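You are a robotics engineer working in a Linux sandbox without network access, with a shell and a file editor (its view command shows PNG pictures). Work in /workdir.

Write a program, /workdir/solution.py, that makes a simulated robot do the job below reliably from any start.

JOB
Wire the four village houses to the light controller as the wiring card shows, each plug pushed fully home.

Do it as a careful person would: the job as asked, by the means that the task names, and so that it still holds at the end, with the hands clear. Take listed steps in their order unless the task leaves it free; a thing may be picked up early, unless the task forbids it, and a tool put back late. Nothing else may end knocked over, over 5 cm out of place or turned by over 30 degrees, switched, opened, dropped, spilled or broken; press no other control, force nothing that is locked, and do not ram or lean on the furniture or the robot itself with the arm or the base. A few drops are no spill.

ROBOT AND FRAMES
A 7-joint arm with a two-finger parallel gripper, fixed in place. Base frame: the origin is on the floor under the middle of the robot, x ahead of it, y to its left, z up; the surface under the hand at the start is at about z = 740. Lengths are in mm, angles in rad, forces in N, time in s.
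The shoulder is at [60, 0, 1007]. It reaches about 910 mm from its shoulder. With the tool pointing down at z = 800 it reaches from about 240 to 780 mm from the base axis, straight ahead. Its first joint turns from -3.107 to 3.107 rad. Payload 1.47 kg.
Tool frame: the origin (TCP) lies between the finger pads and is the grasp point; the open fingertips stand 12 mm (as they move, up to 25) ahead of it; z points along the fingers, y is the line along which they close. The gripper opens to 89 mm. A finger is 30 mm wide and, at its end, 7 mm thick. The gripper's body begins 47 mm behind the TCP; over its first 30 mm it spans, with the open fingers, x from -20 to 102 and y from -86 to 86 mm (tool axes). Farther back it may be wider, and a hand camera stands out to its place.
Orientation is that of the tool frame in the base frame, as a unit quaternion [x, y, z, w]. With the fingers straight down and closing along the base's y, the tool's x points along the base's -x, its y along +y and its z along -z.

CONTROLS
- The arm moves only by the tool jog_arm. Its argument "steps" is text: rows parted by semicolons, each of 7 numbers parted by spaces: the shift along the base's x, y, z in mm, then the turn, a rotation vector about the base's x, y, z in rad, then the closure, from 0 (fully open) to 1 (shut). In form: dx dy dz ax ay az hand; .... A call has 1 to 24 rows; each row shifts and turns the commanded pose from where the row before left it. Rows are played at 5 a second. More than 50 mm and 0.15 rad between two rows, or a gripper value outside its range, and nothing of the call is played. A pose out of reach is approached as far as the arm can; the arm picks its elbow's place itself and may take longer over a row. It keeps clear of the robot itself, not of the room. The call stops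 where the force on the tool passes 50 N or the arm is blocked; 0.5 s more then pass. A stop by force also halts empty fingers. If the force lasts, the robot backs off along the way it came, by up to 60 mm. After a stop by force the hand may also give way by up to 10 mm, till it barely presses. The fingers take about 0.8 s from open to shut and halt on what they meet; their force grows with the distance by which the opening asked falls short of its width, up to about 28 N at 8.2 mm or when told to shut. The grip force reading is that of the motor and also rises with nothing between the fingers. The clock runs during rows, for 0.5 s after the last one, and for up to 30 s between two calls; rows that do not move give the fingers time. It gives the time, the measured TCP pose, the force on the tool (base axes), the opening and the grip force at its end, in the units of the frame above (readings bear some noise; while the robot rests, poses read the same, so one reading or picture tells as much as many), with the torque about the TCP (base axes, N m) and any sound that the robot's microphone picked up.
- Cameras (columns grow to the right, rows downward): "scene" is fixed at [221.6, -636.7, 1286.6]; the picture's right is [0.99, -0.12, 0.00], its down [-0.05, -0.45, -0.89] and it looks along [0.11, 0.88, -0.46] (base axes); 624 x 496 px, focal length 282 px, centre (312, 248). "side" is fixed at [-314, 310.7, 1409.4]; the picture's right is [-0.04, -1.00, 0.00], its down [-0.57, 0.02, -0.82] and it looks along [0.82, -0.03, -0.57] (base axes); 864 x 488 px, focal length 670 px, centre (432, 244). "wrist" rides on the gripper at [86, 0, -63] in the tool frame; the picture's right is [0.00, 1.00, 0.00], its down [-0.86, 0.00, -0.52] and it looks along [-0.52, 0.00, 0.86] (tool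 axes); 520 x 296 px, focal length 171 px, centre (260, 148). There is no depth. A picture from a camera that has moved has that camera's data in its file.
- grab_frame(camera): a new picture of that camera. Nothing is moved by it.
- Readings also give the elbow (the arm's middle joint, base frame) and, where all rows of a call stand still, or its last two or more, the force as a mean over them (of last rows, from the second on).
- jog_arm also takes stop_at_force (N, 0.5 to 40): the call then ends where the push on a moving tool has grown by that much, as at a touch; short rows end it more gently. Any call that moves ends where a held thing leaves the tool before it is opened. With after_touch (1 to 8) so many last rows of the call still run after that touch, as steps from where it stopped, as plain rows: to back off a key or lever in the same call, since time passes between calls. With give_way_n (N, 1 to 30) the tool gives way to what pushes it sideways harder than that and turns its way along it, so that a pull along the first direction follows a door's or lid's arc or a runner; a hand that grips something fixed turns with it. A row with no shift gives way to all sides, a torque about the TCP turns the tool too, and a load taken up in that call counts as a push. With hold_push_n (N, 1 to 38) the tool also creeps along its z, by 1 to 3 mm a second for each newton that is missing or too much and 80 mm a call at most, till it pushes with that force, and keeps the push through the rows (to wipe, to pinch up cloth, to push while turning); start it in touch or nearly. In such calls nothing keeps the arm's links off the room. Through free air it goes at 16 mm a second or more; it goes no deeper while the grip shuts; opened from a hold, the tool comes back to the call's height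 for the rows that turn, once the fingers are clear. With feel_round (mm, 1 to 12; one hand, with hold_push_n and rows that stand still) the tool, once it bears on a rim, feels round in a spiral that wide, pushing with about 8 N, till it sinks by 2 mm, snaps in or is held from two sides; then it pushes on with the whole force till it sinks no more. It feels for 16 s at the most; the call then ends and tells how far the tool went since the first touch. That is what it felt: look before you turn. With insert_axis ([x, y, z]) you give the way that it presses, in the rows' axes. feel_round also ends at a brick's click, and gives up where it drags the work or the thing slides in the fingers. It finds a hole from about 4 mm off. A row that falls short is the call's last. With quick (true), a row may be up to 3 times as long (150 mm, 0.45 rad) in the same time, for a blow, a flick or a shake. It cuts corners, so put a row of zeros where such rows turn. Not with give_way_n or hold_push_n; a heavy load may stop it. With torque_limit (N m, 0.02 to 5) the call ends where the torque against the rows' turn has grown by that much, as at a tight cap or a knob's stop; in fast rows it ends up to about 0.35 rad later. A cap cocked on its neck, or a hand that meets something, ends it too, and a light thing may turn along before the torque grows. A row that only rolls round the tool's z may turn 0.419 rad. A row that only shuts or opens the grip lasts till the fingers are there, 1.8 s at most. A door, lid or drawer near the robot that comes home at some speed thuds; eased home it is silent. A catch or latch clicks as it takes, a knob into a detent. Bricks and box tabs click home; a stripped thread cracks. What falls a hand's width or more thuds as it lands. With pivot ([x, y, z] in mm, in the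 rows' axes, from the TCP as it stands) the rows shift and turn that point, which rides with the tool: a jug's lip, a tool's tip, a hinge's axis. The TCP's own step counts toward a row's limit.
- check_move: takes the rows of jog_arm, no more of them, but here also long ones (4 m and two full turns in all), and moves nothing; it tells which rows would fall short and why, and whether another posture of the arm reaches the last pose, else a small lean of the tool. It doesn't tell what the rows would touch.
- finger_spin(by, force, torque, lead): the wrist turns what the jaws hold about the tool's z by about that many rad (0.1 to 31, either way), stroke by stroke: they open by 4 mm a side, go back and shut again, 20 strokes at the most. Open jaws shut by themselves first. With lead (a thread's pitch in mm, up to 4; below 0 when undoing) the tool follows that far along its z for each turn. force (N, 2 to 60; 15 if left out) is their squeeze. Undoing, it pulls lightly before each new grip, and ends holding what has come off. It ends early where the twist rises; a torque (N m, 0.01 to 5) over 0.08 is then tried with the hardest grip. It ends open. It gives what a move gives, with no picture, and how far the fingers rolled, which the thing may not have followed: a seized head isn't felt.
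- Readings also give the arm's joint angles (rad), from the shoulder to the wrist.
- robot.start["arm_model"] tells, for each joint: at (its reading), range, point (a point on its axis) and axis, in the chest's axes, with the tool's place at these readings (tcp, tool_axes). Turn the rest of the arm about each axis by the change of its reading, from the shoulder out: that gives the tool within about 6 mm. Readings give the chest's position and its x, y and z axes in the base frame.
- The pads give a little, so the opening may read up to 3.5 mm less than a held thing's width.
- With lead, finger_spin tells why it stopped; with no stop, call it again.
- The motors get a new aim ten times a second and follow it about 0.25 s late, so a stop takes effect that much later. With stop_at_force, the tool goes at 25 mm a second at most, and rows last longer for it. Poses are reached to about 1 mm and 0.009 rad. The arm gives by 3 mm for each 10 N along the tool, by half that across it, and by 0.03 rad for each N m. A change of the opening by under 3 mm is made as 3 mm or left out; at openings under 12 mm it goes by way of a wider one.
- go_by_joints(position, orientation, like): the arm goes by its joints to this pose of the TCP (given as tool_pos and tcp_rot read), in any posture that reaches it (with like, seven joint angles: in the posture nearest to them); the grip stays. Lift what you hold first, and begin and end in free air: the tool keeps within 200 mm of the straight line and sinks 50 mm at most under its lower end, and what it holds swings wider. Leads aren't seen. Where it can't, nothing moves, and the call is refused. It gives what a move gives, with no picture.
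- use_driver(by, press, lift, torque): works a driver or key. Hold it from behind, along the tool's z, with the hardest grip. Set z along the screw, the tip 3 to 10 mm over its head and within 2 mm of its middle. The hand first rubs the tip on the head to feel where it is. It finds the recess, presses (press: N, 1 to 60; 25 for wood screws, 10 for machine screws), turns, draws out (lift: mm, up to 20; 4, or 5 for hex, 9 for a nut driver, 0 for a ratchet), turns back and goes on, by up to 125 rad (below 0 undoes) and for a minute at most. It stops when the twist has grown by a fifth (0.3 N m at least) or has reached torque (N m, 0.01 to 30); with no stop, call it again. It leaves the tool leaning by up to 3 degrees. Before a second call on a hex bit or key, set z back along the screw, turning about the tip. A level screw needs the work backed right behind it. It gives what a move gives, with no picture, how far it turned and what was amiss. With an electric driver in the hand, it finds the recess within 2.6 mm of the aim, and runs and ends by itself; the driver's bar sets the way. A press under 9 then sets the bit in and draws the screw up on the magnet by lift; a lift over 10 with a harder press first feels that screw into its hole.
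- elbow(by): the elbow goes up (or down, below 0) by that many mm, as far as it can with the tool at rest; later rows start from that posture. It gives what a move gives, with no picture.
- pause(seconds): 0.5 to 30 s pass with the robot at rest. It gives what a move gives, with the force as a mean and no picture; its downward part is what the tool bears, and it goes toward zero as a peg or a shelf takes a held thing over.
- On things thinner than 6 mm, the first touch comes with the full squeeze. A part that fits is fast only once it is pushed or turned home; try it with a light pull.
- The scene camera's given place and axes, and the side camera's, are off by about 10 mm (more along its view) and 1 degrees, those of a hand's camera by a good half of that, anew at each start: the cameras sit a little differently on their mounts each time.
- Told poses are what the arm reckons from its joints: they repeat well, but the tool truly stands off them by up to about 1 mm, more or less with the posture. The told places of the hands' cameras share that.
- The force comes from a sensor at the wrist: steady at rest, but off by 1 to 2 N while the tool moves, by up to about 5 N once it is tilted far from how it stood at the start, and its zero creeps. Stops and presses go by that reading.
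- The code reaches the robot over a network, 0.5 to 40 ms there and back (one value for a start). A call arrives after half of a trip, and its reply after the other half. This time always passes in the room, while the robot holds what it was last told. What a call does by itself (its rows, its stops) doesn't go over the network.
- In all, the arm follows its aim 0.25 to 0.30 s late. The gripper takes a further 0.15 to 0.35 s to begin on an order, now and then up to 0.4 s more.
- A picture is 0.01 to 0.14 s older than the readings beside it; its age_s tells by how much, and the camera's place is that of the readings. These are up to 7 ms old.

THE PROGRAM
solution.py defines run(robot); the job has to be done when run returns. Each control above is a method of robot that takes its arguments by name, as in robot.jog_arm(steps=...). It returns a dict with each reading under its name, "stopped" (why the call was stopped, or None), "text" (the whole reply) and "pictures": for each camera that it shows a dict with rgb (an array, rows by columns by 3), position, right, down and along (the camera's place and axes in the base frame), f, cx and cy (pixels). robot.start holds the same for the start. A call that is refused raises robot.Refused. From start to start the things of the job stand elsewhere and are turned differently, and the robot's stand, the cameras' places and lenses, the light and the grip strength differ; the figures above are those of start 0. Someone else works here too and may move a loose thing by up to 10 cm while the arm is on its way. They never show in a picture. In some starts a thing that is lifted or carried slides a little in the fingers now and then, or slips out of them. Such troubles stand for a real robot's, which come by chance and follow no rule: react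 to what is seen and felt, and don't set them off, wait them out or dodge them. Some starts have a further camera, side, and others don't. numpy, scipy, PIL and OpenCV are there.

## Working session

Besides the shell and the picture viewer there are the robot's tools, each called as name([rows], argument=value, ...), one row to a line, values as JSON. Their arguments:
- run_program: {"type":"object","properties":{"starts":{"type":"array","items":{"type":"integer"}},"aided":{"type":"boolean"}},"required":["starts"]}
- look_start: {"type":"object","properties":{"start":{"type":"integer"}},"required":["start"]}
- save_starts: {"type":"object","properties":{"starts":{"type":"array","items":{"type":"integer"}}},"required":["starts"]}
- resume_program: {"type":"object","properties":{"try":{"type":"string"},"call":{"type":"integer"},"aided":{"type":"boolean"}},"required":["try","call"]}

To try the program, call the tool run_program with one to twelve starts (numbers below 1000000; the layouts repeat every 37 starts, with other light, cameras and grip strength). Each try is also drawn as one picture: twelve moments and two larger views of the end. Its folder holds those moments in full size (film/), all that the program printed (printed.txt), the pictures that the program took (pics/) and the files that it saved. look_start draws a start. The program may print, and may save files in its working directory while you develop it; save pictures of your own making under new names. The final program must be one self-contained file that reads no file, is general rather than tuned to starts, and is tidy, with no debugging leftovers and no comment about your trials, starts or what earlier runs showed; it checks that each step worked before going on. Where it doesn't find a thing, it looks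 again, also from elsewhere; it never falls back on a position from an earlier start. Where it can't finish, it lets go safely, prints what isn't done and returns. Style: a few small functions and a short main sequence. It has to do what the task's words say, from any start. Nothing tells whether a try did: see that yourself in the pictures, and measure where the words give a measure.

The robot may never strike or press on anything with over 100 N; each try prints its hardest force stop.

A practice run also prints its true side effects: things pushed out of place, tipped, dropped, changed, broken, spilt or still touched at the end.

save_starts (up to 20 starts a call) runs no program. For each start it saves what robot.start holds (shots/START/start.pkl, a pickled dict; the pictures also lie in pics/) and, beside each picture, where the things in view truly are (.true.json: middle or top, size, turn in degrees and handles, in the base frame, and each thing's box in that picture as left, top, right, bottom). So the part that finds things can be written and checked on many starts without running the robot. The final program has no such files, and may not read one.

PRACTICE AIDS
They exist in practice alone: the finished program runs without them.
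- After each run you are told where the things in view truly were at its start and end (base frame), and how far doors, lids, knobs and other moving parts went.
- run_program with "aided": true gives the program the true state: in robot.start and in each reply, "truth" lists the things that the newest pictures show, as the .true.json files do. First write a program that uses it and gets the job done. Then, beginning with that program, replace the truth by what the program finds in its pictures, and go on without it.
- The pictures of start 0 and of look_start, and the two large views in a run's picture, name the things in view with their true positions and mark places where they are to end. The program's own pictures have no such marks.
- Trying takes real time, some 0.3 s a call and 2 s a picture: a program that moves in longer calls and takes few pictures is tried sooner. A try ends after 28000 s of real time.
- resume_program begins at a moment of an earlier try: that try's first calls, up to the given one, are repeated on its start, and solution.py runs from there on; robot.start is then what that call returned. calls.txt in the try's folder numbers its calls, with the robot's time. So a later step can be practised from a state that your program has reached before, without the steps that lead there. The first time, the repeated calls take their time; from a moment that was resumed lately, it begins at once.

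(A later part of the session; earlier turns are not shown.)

```bash
cd /workdir && cat mk.sh && cat solution.py && cat dev/p1_head.py dev/p2_arm.py
```

```text
cd /workdir && cat dev/p1_head.py dev/p2_arm.py dev/p3_eye.py dev/p4_map.py dev/p5_work.py dev/p8_log.py > dev/core.py && python3 -c "
import sys; sys.path.insert(0,'dev'); import core"
import sys; sys.path.insert(0,'/workdir/dev')
from rec import Rec
import core
def run(robot):
    r=Rec(robot)
    try: core.run(r)
    finally: r.save()
"""Wire the village houses to the light controller as the wiring card shows.

Places are in the row's frame (mm): its origin is on the table under the middle of the controller's
face, u runs along the row to the right, n into the row (the leads lie at n < 0), h is up.
A heading is the direction in the (u, n) plane in which a held plug's pin points.
"""
from collections import namedtuple

import cv2
import numpy as np
from scipy.optimize import least_squares
from scipy.spatial.transform import Rotation

U, N, UP = np.eye(3)
TABLE_Z = 740.0

# The village
HOUSES = {"red": -278.0, "white": -163.0, "yellow": 163.0, "blue": 278.0}   # barn, church, school, mill
OUTLETS = {1: -69.0, 2: -23.0, 3: 23.0, 4: 69.0}
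SOCKETS = sorted([*HOUSES.values(), *OUTLETS.values()])
SOCKET_H = 40.5
EDGE_N = -310.0      # the table's front edge
ROW_BOXES = [((-336, 0, 0), (336, 140, 62)), ((-105, 0, 0), (105, 140, 67)), ((-336, 28, 0), (-105, 140, 155)),
             ((105, 28, 0), (336, 140, 155)), ((-180, 28, 0), (-146, 65, 226))]

# The leads
COLOURS = ("blue", "red", "white", "green")
PLUG_H = 6.4         # height of a lying plug's axis
CABLE = 480.0
PLUG_SCORE = 0.55    # the least match with a plug's outline
SEATED = -15.0       # n of the middle of a plug that is home

# The hand
LEAN = 0.12          # leans the hand's body away from the roofs
TIPS_Z = 24.5        # from the TCP to the nearly shut fingertips
GRIP_H = 27.0        # the TCP's height with the leaning fingertips just clear of the table
GRIP_BACK = 11.0     # the TCP stands this far behind a held plug's middle
PLUG_OPENING = 22.0
TUG = 7.0            # a carried lead that pulls this hard (N) has snagged
LANE_N, LANE_H = -135.0, 105.0   # from here outward and upward the hand can turn freely
FULL_OPENING = 88.9
SHOULDER = np.array([60.0, 0.0, 1007.0])
MAX_WINDING = 3.4    # the last joint's range, with what a swing of the elbow adds


class Stuck(Exception):
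    """A step did not work out; the hand has to be freed and the table looked at again."""


def unit(angle):
    return np.array([np.cos(angle), np.sin(angle), 0.0])


def angle_of(vector):
    return np.arctan2(vector[1], vector[0])


def wrap(angle):
    return (angle + np.pi) % (2 * np.pi) - np.pi


def turn(rotvec):
    return cv2.Rodrigues(np.asarray(rotvec, float))[0]


def turn_between(a, b):
    return Rotation.from_matrix(b @ a.T).as_rotvec()


def attitude(heading, lean=0.0):
    """Tool axes with the fingers down, the camera behind the heading and the tips leaning ahead."""
    z = unit(heading) * np.sin(lean) - UP * np.cos(lean)
    x = -unit(heading) * np.cos(lean) - UP * np.sin(lean)
    return np.c_[x, np.cross(z, x), z]


def lattice(us, ns, hs):
    return np.array([(u, n, h) for u in us for n in ns for h in hs], float)


def placed(points, poses):
    """Points (ahead, aside, up) as they lie for each of the poses (u, n, heading)."""
    cos, sin, (x, y, z) = np.cos(poses[:, 2:]), np.sin(poses[:, 2:]), points.T
    return np.stack(np.broadcast_arrays(poses[:, :1] + cos * x - sin * y, poses[:, 1:2] + sin * x + cos * y, z), -1)


def row_frame(pose):
    """Origin and axes of the row's frame in the base frame, from its x, y and yaw."""
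    return np.array([pose[0], pose[1], TABLE_Z]), turn(UP * pose[2])


# ---------------------------------------------------------------- moving the arm

class Arm:
    """Moves the tool to poses given in the row's frame and keeps the newest readings."""

    def __init__(self, robot):
        self.robot, self.reply = robot, robot.start
        self.origin, self.axes = row_frame([0, 0, 0])
        self.aim, self.opening = self.base_pose(), FULL_OPENING

    def base_pose(self):
        return np.array(self.reply["tool_pos"]), Rotation.from_quat(self.reply["tcp_rot"]).as_matrix()

    p = property(lambda self: (self.base_pose()[0] - self.origin) @ self.axes)
    rot = property(lambda self: self.axes.T @ self.base_pose()[1])
    target = property(lambda self: (self.aim[0] - self.origin) @ self.axes)
    heading = property(lambda self: angle_of(self.axes.T @ self.aim[1][:, 1]) - np.pi / 2)
    lean = property(lambda self: np.arctan2(-self.aim[1][2, 0], -self.aim[1][2, 2]))
    force = property(lambda self: np.array(self.reply["ft_force"]) @ self.axes)
    width = property(lambda self: self.reply["grip_width"])

    def winding(self, p, heading):
        """The last joint's angle for a pose with the elbow up, not wrapped."""
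        return angle_of(p - (SHOULDER - self.origin) @ self.axes) - heading - np.pi

    def headings(self, p, heading):
        """The ways to turn to a heading at a place that the last joint allows, the shortest first."""
        now, joint = self.winding(self.target, self.heading), self.reply["joint angles"][6]
        offset = joint + wrap(now - joint) - now
        ways = self.heading + wrap(heading - self.heading) + 2 * np.pi * np.array([0, -1, 1])
        return sorted((way for way in ways if abs(self.winding(p, way) + offset) <= MAX_WINDING),
                      key=lambda way: abs(way - self.heading))

    def jog(self, rows, **options):
        closure = 1 - self.opening / FULL_OPENING
        steps = ";".join(" ".join(f"{value:.5f}" for value in [*row, closure]) for row in rows)
        self.reply = self.robot.jog_arm(steps=steps, **options)

    def grip(self, opening):
        self.opening = opening
        self.jog(np.zeros((3, 6)))

    def line(self, p, heading=None, lean=None, step=45.0, **options):
        """Goes straight to a pose. Returns False if the move was stopped or fell short."""
        start = np.r_[self.target, self.heading, self.lean]
        goal = np.r_[p, start[3] if heading is None else heading, start[4] if lean is None else lean]
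        count = int(max(np.linalg.norm((goal - start)[:3]) / step, np.linalg.norm((goal - start)[3:]) / 0.13)) + 1
        poses = [self.aim] + [(self.origin + self.axes @ pose[:3], self.axes @ attitude(*pose[3:]))
                              for pose in np.linspace(start, goal, count + 1)[1:]]
        rows = [np.r_[b[0] - a[0], turn_between(a[1], b[1]).clip(-0.14, 0.14)] for a, b in zip(poses, poses[1:])]
        for done in range(0, count, 24):
            self.jog(rows[done:done + 24], **options)
            if self.reply["stopped"] or "out of reach" in self.reply["text"]:
                self.aim = self.base_pose()
                return False
        self.aim = poses[-1]
        return True

    def move(self, p, heading=None, lean=None, **options):
        if not self.line(p, heading, lean, **options):
            raise Stuck("a move was stopped: %s" % (self.reply["stopped"] or "out of reach"))

    def settle(self, p, heading, lean, within=0.5):
        """Goes to a pose near by in free air and corrects what the readings show to be off."""
        for _ in range(4):
            self.move(p, self.heading + wrap(heading - self.heading), lean)
            if np.linalg.norm(self.p - p) < within and np.linalg.norm(turn_between(self.rot, attitude(heading, lean))) < 0.012:
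                break
            self.aim = self.base_pose()

    def to_lane(self):
        """Rises, then draws back from the row."""
        if self.target[2] < LANE_H - 1:
            self.move(np.r_[self.target[:2], LANE_H])
        if self.target[1] > LANE_N + 1:
            self.line(lane(self.target))

    def travel(self, p, heading, lean, later=None):
        """Takes the empty hand to a place above the leads, turning only where it is clear of the row.
        Of two ways round it takes the one that suits a later place and heading."""
        self.to_lane()
        ways = self.headings(p, heading)
        if later:
            ways.sort(key=lambda way: min(abs(way - end) for end in self.headings(*later)))
        return self.line(lane(p), ways[0], lean) and (np.allclose(lane(p), p) or self.line(p))

    def unwind(self):
        """Brings the elbow back up if it has drifted aside, so that no joint runs into its end."""
        drift = abs(self.reply["joint angles"][2])
        if drift > 1.3:
            self.travel(np.array([np.clip(self.target[0], -100, 100), -190, 280]), self.side_heading(), 0.0)
            p, rot = self.aim
            like = [angle_of(p - SHOULDER), -0.2, 0, 2.1, 0, 1.2, wrap(self.winding(self.target, self.heading))]
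            try:
                self.reply = self.robot.go_by_joints(position=p.tolist(), like=like,
                                                     orientation=Rotation.from_matrix(rot).as_quat().tolist())
            except self.robot.Refused:
                return
        elif drift > 0.3:
            self.reply = self.robot.elbow(by=300)
        self.aim = self.base_pose()

    def side_heading(self):
        """The nearer heading along the row."""
        return np.pi if self.reply["joint angles"][6] > 0 else 0.0


def lane(p):
    return np.array([p[0], min(p[1], LANE_N), max(p[2], LANE_H)])
```

```bash
cd /workdir && cat dev/p3_eye.py dev/p4_map.py
```

```text
# ---------------------------------------------------------------- the hand camera and the row

View = namedtuple("View", "rgb position axes f centre clear")   # clear: the rows above the fingertips


class Eye:
    """The hand camera. Its mounting error (6 numbers) and the row's pose (3) are fitted together."""

    def __init__(self, arm):
        self.arm, self.fit, self.sightings = arm, np.zeros(9), []
        p, rot = arm.base_pose()
        self.mount = rot.T @ (arm.robot.start["pictures"]["wrist"]["position"] - p)

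    def look(self):
        picture = self.arm.robot.grab_frame(camera="wrist")["pictures"]["wrist"]
        p, rot = self.arm.base_pose()
        view = View(picture["rgb"], p + rot @ self.mount, np.c_[picture["right"], picture["down"], picture["along"]],
                    picture["f"], np.array([picture["cx"], picture["cy"]]) - 0.5, 0)
        tip = self.arm.p + self.arm.rot @ [18, 0, TIPS_Z if self.arm.width < 80 else 14]
        return view._replace(clear=self.project(view, tip)[1] - 3)

    def camera(self, view, fit=None):
        """The camera's place and axes in the row's frame."""
        fit = self.fit if fit is None else fit
        origin, axes = row_frame(fit[6:])
        return (view.position + view.axes @ fit[:3] - origin) @ axes, axes.T @ view.axes @ turn(fit[3:6])

    def project(self, view, points, fit=None):
        position, axes = self.camera(view, fit)
        rays = (points - position) @ axes
        return rays[..., :2] / np.maximum(rays[..., 2:], 1.0) * view.f + view.centre

    def sample(self, view, points):
        """The picture's colours at a grid of points (black outside of it)."""
        pixels = self.project(view, points).astype(np.float32)
        return cv2.remap(view.rgb, pixels, None, cv2.INTER_CUBIC).astype(np.float32)

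    def find_socket(self, view, u, window):
        """Where a socket's middle shows on the row's face, or None: a pale ring on the controller, else a hole."""
        ring, cell = u in OUTLETS.values(), 0.5
        half = 11.5 if ring else 7.0
        span = np.arange(-half, half + cell, cell)
        radius = np.hypot(*np.meshgrid(span, span))
        pattern = cv2.GaussianBlur(((radius > 3.3) & (radius < (9.3 if ring else 99))).astype(np.float32), (0, 0), 1.6)
        span = np.arange(-half - window, half + window + cell, cell)
        points = np.array([u, 0, SOCKET_H]) + span[None, :, None] * U + span[:, None, None] * UP
        pixels = self.project(view, points[[0, 0, -1, -1], [0, -1, 0, -1]])
        size = np.sqrt(cv2.contourArea(cv2.convexHull(pixels.astype(np.float32)))) / (span[-1] - span[0])
        if (pixels < 0).any() or (pixels > 2 * view.centre).any() or size < 0.36:
            return None
        match = cv2.matchTemplate(self.sample(view, points).mean(2), pattern, cv2.TM_CCOEFF_NORMED)
        i, j = np.unravel_index(match.argmax(), match.shape)
        if match[i, j] < (0.85 if ring else 0.75) or min(i, j) == 0 or max(i, j) == len(match) - 1:
            return None
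        shift = np.array([j + peak(match[i, j - 1:j + 2]), 0, i + peak(match[i - 1:i + 2, j])]) * cell
        return np.array([u - window, 0, SOCKET_H - window]) + shift

    def calibrate(self, view, window):
        """Adds the sockets that a view shows to the fit. Returns their number."""
        seen = [(u, self.find_socket(view, u, window)) for u in SOCKETS]
        seen = [(u, point) for u, point in seen if point is not None]
        if len(seen) < 3:
            return 0
        self.sightings.append((view, np.array([[u, 0, SOCKET_H] for u, _ in seen]),
                               self.project(view, np.array([point for _, point in seen]))))

        def misfit(fit):
            errors = [(self.project(v, points, fit) - pixels).ravel() for v, points, pixels in self.sightings]
            return np.concatenate(errors + [fit[:3] / 20, fit[3:6] / 0.04])

        self.fit = least_squares(misfit, self.fit, loss="soft_l1", f_scale=0.4, x_scale=[1] * 3 + [0.003] * 3 + [1, 1, 0.003]).x
        self.arm.origin, self.arm.axes = row_frame(self.fit[6:])
        return len(seen)


def peak(three):
    """Offset of a parabola's top from the middle of three values."""
    return (three[0] - three[2]) / (2 * (three[0] - 2 * three[1] + three[2]) - 1e-9)


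def locate(eye, view, looks, poses):
    """The pose (u, n, yaw) of a thing at which its points best meet their masks, and the share that do."""
    looks = [(np.pad(mask, 1), points) for mask, points in looks]

    def score(poses):
        total = 0
        for mask, points in looks:
            pixels = (eye.project(view, placed(points, poses)) + 1.5).astype(int).clip(0, np.array(mask.shape[::-1]) - 1)
            total = total + mask[pixels[..., 1], pixels[..., 0]].mean(1)
        return total / len(looks)

    scores, dice = score(poses), np.random.default_rng(0)
    for spread in (1.0, 0.5, 0.25):
        best = poses[np.argsort(-scores)[:60]]
        poses = (best[:, None] + dice.normal(size=(60, 60, 3)) * spread * np.array([10, 10, 0.04])).reshape(-1, 3)
        scores = score(poses)
    return poses[np.argsort(-scores)[:30]].mean(0), scores.max()


def gable(u):
    return np.r_[lattice([u - 32, u + 32], [40], [72, 108]), lattice([u - 12, u + 12], [40], [120])]


def spot_row(eye, view):
    """Sets the row's pose to what best explains a view's colours. Returns the share that it explains."""
    image = cv2.GaussianBlur(view.rgb.astype(np.float32), (0, 0), 0.8) + 1
    (r, g, b), value = image.transpose(2, 0, 1), image.max(2)
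    tint = 1 - image.min(2) / value
    dark, pale = (value < 95) & (tint < 0.35), (value > 95) & (tint < 0.24)
    table = (tint > 0.24) & (tint < 0.52) & (r > g) & (g > b) & (g > 0.72 * r)
    looks = [((g < 0.5 * r) & (b < 0.5 * r), gable(HOUSES["red"])), (b > 1.4 * r, gable(HOUSES["blue"])),
             ((b < 0.35 * r) & (g > 0.58 * r), gable(HOUSES["yellow"])),
             (dark, lattice(range(-92, 93, 46), [0], [10, 56])), (dark, lattice(range(-92, 93, 46), [6, 60], [66])),
             (pale, lattice([-320, -240, -200, -120], [0], [12, 52])), (pale, lattice([320, 240, 200, 120], [0], [12, 52])),
             (table, lattice(range(-300, 301, 120), [-8], [0]))]
    distance, azimuth, skew = lattice(np.arange(420, 880, 16), angle_of(view.axes[:, 2]) + np.arange(-1.1, 1.1, 0.025),
                                      np.arange(-0.8, 0.81, 0.07)).T
    eye.fit, eye.sightings = np.zeros(9), []
    eye.fit[6:], share = locate(eye, view, looks, np.c_[distance * np.cos(azimuth), distance * np.sin(azimuth),
                                                         azimuth + skew - np.pi / 2])
    return share


def find_row(arm, eye):
    """Looks round from high up until the row is in view, then measures it and the camera from near by."""
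    for heading in (0.7, 0.0, 1.4, -0.6, 2.0):
        arm.origin, arm.axes = row_frame([0, 0, 0])
        arm.line(np.r_[arm.target[:2], max(arm.target[2], 320)])
        p = 390 * unit(heading + 0.3) + 320 * UP
        arm.line(p, arm.headings(p, heading)[0], 0.15)
        if spot_row(eye, eye.look()) > 0.55 and measure_row(arm, eye):
            return
    raise Stuck("the row of houses was not found")


def measure_row(arm, eye):
    arm.origin, arm.axes = row_frame(eye.fit[6:])
    arm.travel(np.array([-40, -190, 270]), np.pi / 2 - 0.3, 0.3)
    view = eye.look()
    if spot_row(eye, view) < 0.6 or not eye.calibrate(view, 14):
        return False
    views = 0
    for u, h, skew in ((0, 150, -0.3), (-130, 110, -0.9), (130, 110, 0.9), (0, 110, 0.3)):
        arm.travel(np.array([u, LANE_N, h]), np.pi / 2 + skew, 0.1)
        arm.grip(FULL_OPENING)
        views += eye.calibrate(eye.look(), 9) > 0
    return views >= 3


# ---------------------------------------------------------------- the wiring card

CARD_LINES = np.array([272.5, 229.5, 186.0, 142.0])   # heights of its four lines
DIGITS = {1: [(-6, 9), (3, 15), (3, -15)],
          2: [(-7, 9), (-3, 15), (4, 15), (7, 9), (4, 1), (-7, -15), (8, -15)],
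          3: [(-7, 10), (-2, 15), (6, 12), (5, 4), (0, 1), (8, -6), (6, -13), (-2, -15), (-7, -10)],
          4: [(5, -15), (5, 15), (1, 15), (-8, -7), (9, -7)]}


def on_card(xs, hs):
    """Points on the card's leaning face, in the card's own frame."""
    points = lattice(xs, [0], np.ravel(hs))
    return points + np.outer(0.47 * (points[:, 2] - 261), N)


def spot_card(eye, view):
    grey = cv2.GaussianBlur(view.rgb.min(2).astype(np.float32), (0, 0), 0.7) + 1
    ink = ((1 - grey / cv2.dilate(grey, np.ones((13, 13)))) / 0.5).clip(0, 1)
    paper = (1 - ink) * (grey > 0.72 * view.rgb.max(2))
    lines = CARD_LINES[:, None]
    looks = [(ink, on_card([155, 163], lines + [-13, -4, 4, 13])), (ink, on_card(range(-48, 121, 24), lines - 9.5)),
             (ink, np.r_[on_card([-188, -166], lines - 6), on_card(range(-140, -70, 20), lines)]),
             (paper, on_card([-203, 137, 180, 200], lines + [-14, 0, 14])),
             (paper, np.r_[on_card([-45, -30, 100, 118], lines + [2, 14]), on_card([-130, -90], lines + [-20, 20])])]
    return locate(eye, view, looks, lattice(np.arange(-220, 221, 8), np.arange(190, 360, 14), np.arange(-0.25, 0.26, 0.06)))


def hue(tint):
    """The name of a printed colour, given as a share of the paper's."""
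    r, g, b = tint
    strength = {"red": r - max(g, b), "green": g - max(r, b), "blue": b - max(r, g), "yellow": min(r, g) - b}
    return "white" if tint.mean() > 0.88 else max(strength, key=strength.get)


def digit(patch):
    def likeness(number):
        pattern = np.zeros((44, 32), np.float32)
        cv2.polylines(pattern, [np.array(DIGITS[number]) + (16, 22)], False, 1.0, 5)
        return cv2.matchTemplate(patch, -cv2.GaussianBlur(pattern, (0, 0), 2), cv2.TM_CCOEFF_NORMED).max()
    return max(DIGITS, key=likeness)


def read_lines(eye, view):
    """Each line's house, lead colour and outlet."""
    pose, _ = spot_card(eye, view)

    def patch(xs, hs):
        return eye.sample(view, placed(on_card(xs, hs), pose[None]).reshape(len(xs), len(hs), 3).transpose(1, 0, 2))

    def colour(xs, hs):
        return np.median(patch(xs, hs).reshape(-1, 3), 0)

    return [(hue(colour(range(-187, -166, 4), h + np.arange(-10, 1, 2)) / colour(range(-145, -70, 5), [h + 20])),
             hue(colour(range(-45, 120, 5), h + np.arange(-11, -7.5)) / colour([-45, -35, 105, 115], [h + 4, h + 12])),
             digit(patch(range(138, 181), h + np.arange(-27, 28)).mean(2))) for h in CARD_LINES]


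def read_card(arm, eye):
    """For each lead's colour, the places u of its two sockets."""
    for u, h, lean in ((0, 370, 0.85), (90, 420, 0.8), (-90, 420, 0.8), (0, 330, 0.95), (160, 370, 0.9)):
        arm.travel(np.array([u, LANE_N, h]), np.pi / 2 + 0.25, lean)
        view = eye.look()
        lines = read_lines(eye, view)
        LOG("card", view, lines)
        if [set(column) for column in zip(*lines)] == [set(HOUSES), set(COLOURS), set(OUTLETS)]:
            return {colour: sorted([HOUSES[house], OUTLETS[outlet]]) for house, colour, outlet in lines}
    raise Stuck("the wiring card could not be read")


# ---------------------------------------------------------------- finding the leads

Plug = namedtuple("Plug", "colour p heading score")
TABLE, UNSEEN = len(COLOURS), len(COLOURS) + 1
# The leads' colours and the table's own, each divided by the table's, and how far shade may dim them
TINTS = np.array([[0.38, 0.70, 1.55], [1.24, 0.43, 0.50], [1.62, 1.87, 2.33], [0.51, 1.10, 0.79], [1, 1, 1]])
DIMMEST = (0.5, 0.5, 0.66, 0.5, 0.2)


def classify(tints):
    """Which of TINTS each colour is nearest to, with shade allowed for."""
    misses = []
    for tint, dimmest in zip(TINTS, DIMMEST):
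        light = (tints @ tint / (tint @ tint)).clip(dimmest, 1.25)
        misses.append(((tints - light[:, None] * tint) ** 2).sum(1))
    return np.argmin(np.transpose(misses) * [1, 1, 1.2, 0.55, 1], 1)


def plug_outline(slope):
    """Points on and round a plug seen at a slope along its axis, and weights: above 0 where its colour shows."""
    points = lattice(np.arange(-36, 37, 1.5), np.arange(-10.5, 11, 1.5), [0])
    x, y = points[:, 0], abs(points[:, 1])
    bulge = slope * np.sqrt((42 - y ** 2).clip(0))
    half = np.select([x > 13.5 + bulge, x > -12.5 - bulge, x > -23], [-9, 6.5, 3.5], 2.0)
    weights = np.where(y < half, 1.0, -0.5 * (y > half + 1) * (y < half + 4.6))
    weights[(x > 14 + bulge) & (x < 20 + bulge) & (y > 2) & (y < 7)] = -1.0
    weights[(x > 27) & (y < 4)] = -0.7
    return points[weights != 0], weights[weights != 0] / abs(weights).sum()


class Plan:
    """The table from above, in cells of 1 mm: which lead's colour lies where."""

    def __init__(self, eye, views, left=-540, right=540):
        self.corner = np.array([left, EDGE_N + 6])
        u, n = np.meshgrid(np.arange(left, right), np.arange(self.corner[1], 0))
        points = np.stack([u, n, np.full(u.shape, PLUG_H)], -1)
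        self.labels, nearest = np.full(u.shape, UNSEEN), np.full(u.shape, np.inf)
        for view in views:
            pixels = eye.project(view, points)
            seen = (pixels > 1).all(2) & (pixels < [2 * view.centre[0] - 1, view.clear]).all(2)
            distance = np.linalg.norm(points - eye.camera(view)[0], axis=2)
            better = seen & (distance < nearest)
            if better.any():
                rgb = eye.sample(view, points)
                self.labels[better] = classify(rgb[better] / np.median(rgb[seen], 0))
                nearest[better] = distance[better]
        self.labels[[0, -1]] = self.labels[:, [0, -1]] = UNSEEN

    def read(self, image, places):
        cells = np.rint(places[..., 1::-1] - self.corner[::-1]).astype(int).clip(0, np.array(image.shape) - 1)
        return image[cells[..., 0], cells[..., 1]]

    def places(self, mask):
        return np.argwhere(mask)[:, ::-1] + self.corner

    def lead(self, colour):
        return self.labels == COLOURS.index(colour)

    def plugs(self, colour, slope=0.15):
        """The plugs of a colour that lie on the table, the clearest first."""
        own, (outline, weights), found = self.lead(colour) * 1.0, plug_outline(slope), []
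        evidence = cv2.GaussianBlur(own - (self.labels == TABLE), (0, 0), 0.8)
        thick = [place for place in self.places(cv2.blur(own, (9, 9)) > 0.7)[::2] if place[1] < -5]
        poses = np.array([[*place, angle] for place in thick for angle in np.arange(0, 6.28, 0.2)]).reshape(-1, 3)
        scores = self.read(evidence, placed(outline, poses)) @ weights
        while len(found) < 2 and len(poses):
            near = poses[scores.argmax()] + lattice(*[np.arange(-2, 2.1, 0.5)] * 2, np.arange(-0.2, 0.21, 0.025))
            fine = self.read(evidence, placed(outline, near)) @ weights
            if fine.max() < PLUG_SCORE:
                break
            pose = near[np.argsort(-fine)[:12]].mean(0)
            found.append(Plug(colour, np.r_[pose[:2], PLUG_H], pose[2], fine.max()))
            ahead, aside = ((poses[:, :2] - pose[:2]) @ turn(UP * pose[2])[:2, :2]).T
            apart = (abs(ahead) > 24) | (abs(aside) > 10)
            poses, scores = poses[apart], scores[apart]
        return found

    def crowding(self, poses, length, near):
        """For each pose, the share of the strips under the two fingers that leads take up."""
        strips = lattice(np.arange(-length / 2, length / 2, 2), np.r_[-near:-21:-2, near:21:2], [0])
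        return self.read(self.labels < TABLE, placed(strips, poses)).mean(1)

    def along(self, colour, start):
        """Each cell's distance from a place, measured along a lead and under what crosses it."""
        own = self.lead(colour).astype(np.uint8)
        track = cv2.dilate(own, np.ones((9, 9))) | cv2.dilate(own, np.ones((25, 25))) & (self.labels < TABLE)
        reached, distance = np.zeros_like(own), np.full(own.shape, CABLE)
        cv2.circle(reached, np.rint(start[:2] - self.corner).astype(int).tolist(), 6, 1, -1)
        for step in range(0, int(CABLE), 2):
            distance[(reached > 0) & (distance > step)] = step
            reached |= cv2.dilate(reached, cv2.getStructuringElement(cv2.MORPH_ELLIPSE, (5, 5))) & track
        return distance


def photograph(arm, eye, us, n, h):
    """Views from camera places along the row, beginning at the nearer end."""
    heading, views = arm.side_heading(), []
    for u in sorted(us, reverse=bool(arm.p[0] > 0)):
        arm.travel(np.array([u, n, h]) - attitude(heading, -0.3) @ eye.mount, heading, -0.3)
        views.append(eye.look())
        arm.unwind()
    return views


def survey(arm, eye):
    arm.opening = FULL_OPENING
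    return Plan(eye, photograph(arm, eye, (-300, -100, 100, 300), -150, 280))
```

```bash
cd /workdir && cat dev/p5_work.py dev/p8_log.py dev/rec.py; ls runs tmp
```

```text
# ---------------------------------------------------------------- room for the hand

def hand_hull():
    """Points on the slightly open hand, in the tool's axes."""
    def block(xs, ys, zs):
        return lattice(*(np.linspace(a, b, int(abs(b - a) / 12) + 2) for a, b in (xs, ys, zs)))

    gap = PLUG_OPENING / 2
    links = [block((-10, 10), (0, gap + 25.5 + 0.7 * (back - 27)), (-back, -back)) for back in range(18, 50, 2)]
    half = np.concatenate(links + [
        block((-16, 16), (gap, gap + 7), (TIPS_Z, 14)), block((-16, 16), (gap, gap + 13), (14, -15)),
        block((-22, 22), (0, 52), (-47, -47)), block((-30, 30), (0, 52), (-90, -90)),
        block((-37, 37), (0, 45), (-150, -200)), block((-58, -30), (0, 25), (-85, -85)),
        block((22, 116), (0, 45), (-62, -62))])
    return np.unique(np.r_[half, half * [1, -1, 1]], axis=0)


HAND = hand_hull()


def hand_fits(p, heading, home):
    """Whether the hand can come down to p without touching the row or the plugs in its sockets."""
    points = p + HAND @ attitude(heading, LEAN).T
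    boxes = ROW_BOXES + [((u - 7, -45, 0), (u + 7, 0, 48)) for u in home]
    return not any(((points > np.subtract(low, 2.5)) & (points < np.add(high, 2.5))).all(1).any() for low, high in boxes)


def grip_place(plug):
    return np.r_[(plug.p - GRIP_BACK * unit(plug.heading))[:2], GRIP_H]


def can_take(plan, plug, home):
    tips = (plug.p - (GRIP_BACK - 3) * unit(plug.heading))[:2]
    return (plug.p[1] > EDGE_N + 12 and plan.crowding(np.array([[*tips, plug.heading]]), 36, 10)[0] < 0.02
            and hand_fits(grip_place(plug), plug.heading, home))


# ---------------------------------------------------------------- handling a plug

def lower(arm, p, heading, depth=0.0):
    """Brings the open fingers down astride something, feeling for what may lie under them."""
    arm.settle(p + 14 * UP, heading, LEAN)
    arm.line(arm.target - (14 + depth) * UP, step=2.5, stop_at_force=4)
    if arm.p[2] > p[2] + 2:
        raise Stuck("something lies under the fingers")


def take(arm, eye, plug, u, home):
    """Looks at a plug again from near by and grips it. Returns its middle in the tool's axes."""
    arm.opening = PLUG_OPENING
    if not arm.travel(np.r_[grip_place(plug)[:2], LANE_H], plug.heading, LEAN, later=(u * U - 30 * N, np.pi / 2)):
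        raise Stuck("the plug is out of reach")
    arm.grip(PLUG_OPENING)
    view = eye.look()
    plan = Plan(eye, [view], int(plug.p[0]) - 80, int(plug.p[0]) + 80)
    near = [other for other in plan.plugs(plug.colour, slope=0.7) if np.linalg.norm(other.p - plug.p) < 9]
    LOG("close", plan, near)
    if not near or not can_take(plan, near[0], home):
        raise Stuck("the plug has moved or is not free")
    plug = near[0]
    lower(arm, grip_place(plug), plug.heading)
    arm.grip(0)
    LOG("gripped", arm.width, arm.p - grip_place(plug), arm.force, arm.reply["grasp_force"])
    if not 11.5 < arm.width < 14.5:
        raise Stuck("the fingers did not close on the plug alone")
    return (plug.p - arm.p) @ arm.rot


def carry(arm, u):
    """Takes the held plug to the lane in front of a socket, stopping if its lead snags."""
    arm.move(np.r_[arm.target[:2], LANE_H], stop_at_force=TUG)
    if arm.target[1] > LANE_N:
        arm.move(lane(arm.target), stop_at_force=TUG)
    way = arm.headings(u * U - 30 * N, np.pi / 2)[0]
    LOG("turn by", way - arm.heading)
    arm.move([u, LANE_N, LANE_H], way, stop_at_force=TUG)


def push(arm, held):
    """Pushes the held plug ahead in steps, giving way to the sides. Returns "home", "missed" or "stiff"."""
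    rest, shift, snapped, depths, forces = arm.force, 8 * N, False, [], []
    outcome = None
    while outcome is None:
        arm.move(arm.target + shift, step=4)
        force = arm.force - rest
        depths.append((arm.p + arm.rot @ held)[1])
        forces.append(-force[1])
        shift = 3 * N + (0.3 * force * [1, 0, 1]).clip(-1.5, 1.5)
        gain = depths[-1] - depths[np.argmax(np.array(forces) > 2.5)]
        LOG("  push", depths[-1], force, "SNAP" * ("snap" in arm.reply["text"]))
        if snapped and (depths[-1] - depths[-2] < 0.6 and forces[-1] > 14 or depths[-1] > SEATED + 5):
            outcome = "home"
        snapped = snapped or "snap" in arm.reply["text"]
        if not snapped and forces[-1] > 16 and gain < 1.2:
            outcome = "missed"
        elif not snapped and (forces[-1] > 34 or depths[-1] > SEATED + 5):
            outcome = "stiff"
    arm.move(arm.target - max(forces[-1], 0) / 2.2 * N, step=6)
    return outcome


def insert(arm, eye, u, held):
    """Feels for the socket with the pin, pushes the plug home and lets go of it."""
    front = np.array([u, -30, SOCKET_H]) - attitude(np.pi / 2, LEAN) @ held
    arm.move(front - 25 * N + 8 * UP, stop_at_force=TUG)
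    LOG("inhand", eye.look(), arm.width, arm.reply["joint angles"])
    for aside, up in ((0, 0), (0, 3), (0, -3), (0, 6), (3, 1), (-3, 1)):
        arm.settle(front + aside * U + up * UP, np.pi / 2, LEAN)
        outcome = push(arm, held)
        LOG("outcome", outcome, aside, up)
        if outcome == "home":
            arm.grip(PLUG_OPENING)
            arm.move(arm.target - 6 * N + 20 * UP)
            return
        arm.line(np.r_[arm.target[0], front[1], arm.target[2]], step=6)
        if outcome == "stiff":
            break
    raise Stuck("the plug did not go into its socket")


def let_go(arm):
    """Lays down whatever is held, clear of the row, and lifts the open hand."""
    if arm.opening == 0 and arm.width > 2 and arm.p[2] > GRIP_H + 10:
        if arm.target[1] > LANE_N:
            arm.line([arm.target[0], LANE_N, arm.target[2]], stop_at_force=TUG)
        arm.line(np.r_[arm.target[:2], GRIP_H + 4], step=4, stop_at_force=4)
    arm.grip(PLUG_OPENING)
    arm.line(np.r_[arm.target[:2], max(arm.target[2], LANE_H)])


# ---------------------------------------------------------------- pulling a plug into the open

def loose_end(plan, colour, dice):
    """Where a lead whose plug is not seen most likely ends: where it leaves the view, else at a thick spot."""
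    own = plan.lead(colour) & (cv2.blur(plan.lead(colour) * 1.0, (5, 5)) > 0.4)
    margin = cv2.distanceTransform((plan.labels != UNSEEN).astype(np.uint8), cv2.DIST_L2, 3)
    places = plan.places(own)
    if not len(places):
        raise Stuck(f"the {colour} lead is not in view")
    leaving = places[(plan.read(margin, places) < 5) & (places[:, 1] < -20)]
    if len(leaving):
        return np.r_[dice.choice(leaving), PLUG_H]
    thickness = plan.read(cv2.blur(own * 1.0, (15, 15)), places) * (places[:, 1] < -20)
    return np.r_[places[np.argmax(thickness * dice.uniform(0.6, 1, len(places)))], PLUG_H]


def cable_hold(plan, colour, distance, home, skip):
    """The pose (u, n, heading) nearest to a lead's end, from skip on, where the fingers can take its cable alone."""
    own = plan.lead(colour)
    places = plan.places(own & (distance > skip))[::5]
    poses = np.array([[*place, angle] for place in places for angle in np.arange(0, 6.28, np.pi / 16)]).reshape(-1, 3)
    straight = plan.read(own, placed(lattice(np.arange(-14, 15, 2), [0], [0]), poses)).mean(1) > 0.8
    poses = poses[straight & (poses[:, 1] > EDGE_N + 20)]
    poses = poses[plan.crowding(poses, 38, 6) < 0.01]
    for pose in poses[np.argsort(plan.read(distance, poses), kind="stable")]:
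        if hand_fits(np.r_[pose[:2], GRIP_H] - 3 * unit(pose[2]), pose[2], home):
            return pose
    raise Stuck(f"the {colour} cable is nowhere free")


def open_place(plan, distance, hold, end, tether):
    """Where to pull a cable from its hold so that its end, carried or trailing, comes to lie in the open."""
    length, link = plan.read(distance, hold), np.linalg.norm(hold[:2] - end[:2])
    taken = (plan.labels == UNSEEN) | (plan.labels < TABLE) & (distance > length + 100)
    room = cv2.distanceTransform((~taken).astype(np.uint8), cv2.DIST_L2, 3)
    goals = lattice(np.arange(-380, 381, 20), np.arange(EDGE_N + 40, LANE_N + 1, 15), [0])[:, :2]
    carried, trailing = goals + end[:2] - hold[:2], np.tile(end[:2], (len(goals), 1))
    for share in np.linspace(0, 1, 30):
        hand = hold[:2] + share * (goals - hold[:2])
        trailing = hand + (trailing - hand) * link / np.linalg.norm(trailing - hand, axis=1, keepdims=True)
    worth = -0.04 * np.linalg.norm(goals - hold[:2], axis=1) - 100 * (np.linalg.norm(trailing - end[:2], axis=1) < 35)
    for ends in (carried, trailing):
        worth += plan.read(room, ends).clip(0, 45) - 0.5 * (abs(ends[:, 1] + 165) - 75).clip(0)
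    for u in tether:
        worth -= 3 * (np.linalg.norm(goals - [u, -40], axis=1) - (CABLE - 50 - length)).clip(0)
    return goals[worth.argmax()]


def pull_free(arm, plan, colour, plug, home, dice):
    """Takes a lead by its cable and draws a plug that the fingers cannot get at into the open."""
    end = plug.p if plug else loose_end(plan, colour, dice)
    distance = plan.along(colour, end - 20 * unit(plug.heading) if plug else end)
    hold = cable_hold(plan, colour, distance, home, dice.uniform(20, 50))
    goal = open_place(plan, distance, hold, end, [u for u in home if home[u] == colour])
    p = np.r_[hold[:2], GRIP_H] - 3 * unit(hold[2])
    LOG("PULL", colour, end, hold, plan.read(distance, hold), goal)
    arm.opening = PLUG_OPENING
    if not arm.travel(np.r_[p[:2], LANE_H], hold[2], LEAN):
        raise Stuck("the cable is out of reach")
    lower(arm, p, hold[2], depth=3)
    arm.grip(0)
    LOG("cable", arm.width, arm.p, arm.force)
    if arm.width < 1.5:
        raise Stuck("the fingers missed the cable")
    arm.move(np.r_[p[:2], 80], stop_at_force=TUG)
    arm.move(np.r_[goal, 80], stop_at_force=TUG)
    let_go(arm)


# ---------------------------------------------------------------- the job

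def choose(plan, wiring, home, setbacks):
    """The lead to work on next, its loose plugs in view, and the one of them to take, if the fingers can."""
    options = []
    for colour, sockets in wiring.items():
        loose = sum(u not in home for u in sockets)
        if loose:
            plugs = sorted(plan.plugs(colour)[:loose], key=lambda plug: -plug.p[1])
            ready = [plug for plug in plugs if can_take(plan, plug, home)]
            rank = (-(setbacks[colour] // 4), loose == 1, len(ready) > 0, plugs[0].p[1] if plugs else -np.inf)
            options.append((rank, colour, plugs, ready[0] if ready else None))
    return max(options, key=lambda option: option[0])[1:]


def socket_for(plug, plugs, sockets):
    """The free socket for a plug: the one on its side of the lead, so that the lead does not cross itself."""
    for other in plugs:
        if other is not plug and len(sockets) == 2:
            return sockets[int(np.cross(unit(plug.heading), other.p - plug.p)[2] > 0)]
    return min(sockets, key=lambda u: abs(u - plug.p[0]))


def wire(arm, eye, wiring, home):
    setbacks, dice = dict.fromkeys(COLOURS, 0), np.random.default_rng(0)
    while len(home) < len(SOCKETS) and sum(setbacks.values()) < 12:
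        plan = survey(arm, eye)
        colour, plugs, plug = choose(plan, wiring, home, setbacks)
        LOG("plan", plan, [p for c in COLOURS for p in plan.plugs(c)], arm.reply["t"])
        try:
            if plug:
                u = socket_for(plug, plugs, [u for u in wiring[colour] if u not in home])
                LOG("GO", colour, plug.p, u)
                held = take(arm, eye, plug, u, home)
                carry(arm, u)
                insert(arm, eye, u, held)
                home[u] = colour
            else:
                pull_free(arm, plan, colour, plugs[-1] if plugs else None, home, dice)
                setbacks[colour] += 1
        except Stuck as why:
            print(f"{colour} lead: {why}")
            setbacks[colour] += 1
            let_go(arm)
        arm.to_lane()


def run(robot):
    arm = Arm(robot)
    eye, home = Eye(arm), {}
    find_row(arm, eye)
    wiring = read_card(arm, eye)
    wire(arm, eye, wiring, home)
    views = photograph(arm, eye, (-250, -30, 190), -75, 200)
    import pickle; pickle.dump((eye.fit, [tuple(v) for v in views], home), open('final.pkl', 'wb'))
    LOG("plan", survey(arm, eye), [])
    LOG("home", home)


# ---- development only
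np.set_printoptions(precision=1, suppress=True, linewidth=200)
_PAL = np.array([[255,80,0],[0,0,255],[255,255,255],[0,200,0],[70,90,110],[0,0,0]], np.uint8)
_count = [0]
def LOG(tag, *things):
    out = []
    for k, t in enumerate(things):
        if isinstance(t, Plan):
            im = np.ascontiguousarray(_PAL[t.labels])
            for p in things[k + 1]:
                c = placed(np.array([[-12.5,-8,0],[13.5,-8,0],[25,0,0],[13.5,8,0],[-12.5,8,0]]), np.array([[*p.p[:2], p.heading]]))[0,:,:2] - t.corner
                cv2.polylines(im, [np.rint(c).astype(np.int32)], True, (0,255,255), 1)
            _count[0] += 1; name = '%03d_%s' % (_count[0], tag)
            cv2.imwrite(name + '.png', im[::-1]); out.append(name)
            import pickle; t.labels = t.labels.astype(np.uint8); pickle.dump((t.labels, t.corner), open(name + '.pkl', 'wb'))
        elif isinstance(t, View):
            _count[0] += 1; name = '%03d_%s' % (_count[0], tag)
            cv2.imwrite(name + '.png', t.rgb[:, :, ::-1]); out.append(name)
        elif isinstance(t, list) and t and isinstance(t[0], Plug):
            out.append(' '.join('%s(%.0f,%.0f,%.0f|%.2f)' % (p.colour[0], *p.p[:2], np.degrees(wrap(p.heading)), p.score) for p in t))
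        elif isinstance(t, float):
            out.append('%.2f' % t)
        else:
            out.append(t)
    print(tag, *out)
"""Development wrapper: records calls and the truth, and hides the truth from the program."""
import pickle, time, traceback
class Rec:
    def __init__(s,robot):
        s._r=robot; s.Refused=robot.Refused; s.log=[]; s.truths=[]; s.truth=robot.start.get('truth')
        s.start={k:v for k,v in robot.start.items() if k!='truth'}; s.t0=time.time()
    def __getattr__(s,name):
        f=getattr(s._r,name)
        def call(**kw):
            t0=time.time()
            try: r=f(**kw)
            except s.Refused as e:
                s.log.append((name,kw,str(e))); raise
            r['real']=time.time()-t0
            if 'truth' in r:
                s.truth=r['truth']
                if name=='grab_frame': s.truths.append(r['truth'])
            s.log.append((name,kw,{k:v for k,v in r.items() if k!='pictures'}))
            return {k:v for k,v in r.items() if k!='truth'}
        return call
    def save(s):
        pickle.dump(s.log,open('calls.pkl','wb')); print('real s',round(time.time()-s.t0),'calls',len(s.log))
runs:
003_start0
004_start0
005_start0
006_start0
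007_start0
008_start0
009_start0
009_start12
009_start3
010_start0
011_start39
011_start42
011_start48
012_start45
012_start52
012_start57
012_start60
012_start62
012_start63
012_start67
012_start72
013_start57
014_start57

tmp:
a.png
b.png
ba0.py
c1.py
c2.py
calls.py
find.py
geo.py
iktest.py
kin.py
mont.py
mont2.py
ov.py
plans.py
plug.py
rows.pkl
show.py
side.png
side_0.png
side_12.png
side_18.png
side_24.png
side_30.png
side_36.png
side_6.png
sideb_12.png
sideb_25.png
v1.py
v2.py
v3.py
v4.py
wrist.png
x0.pkl
```

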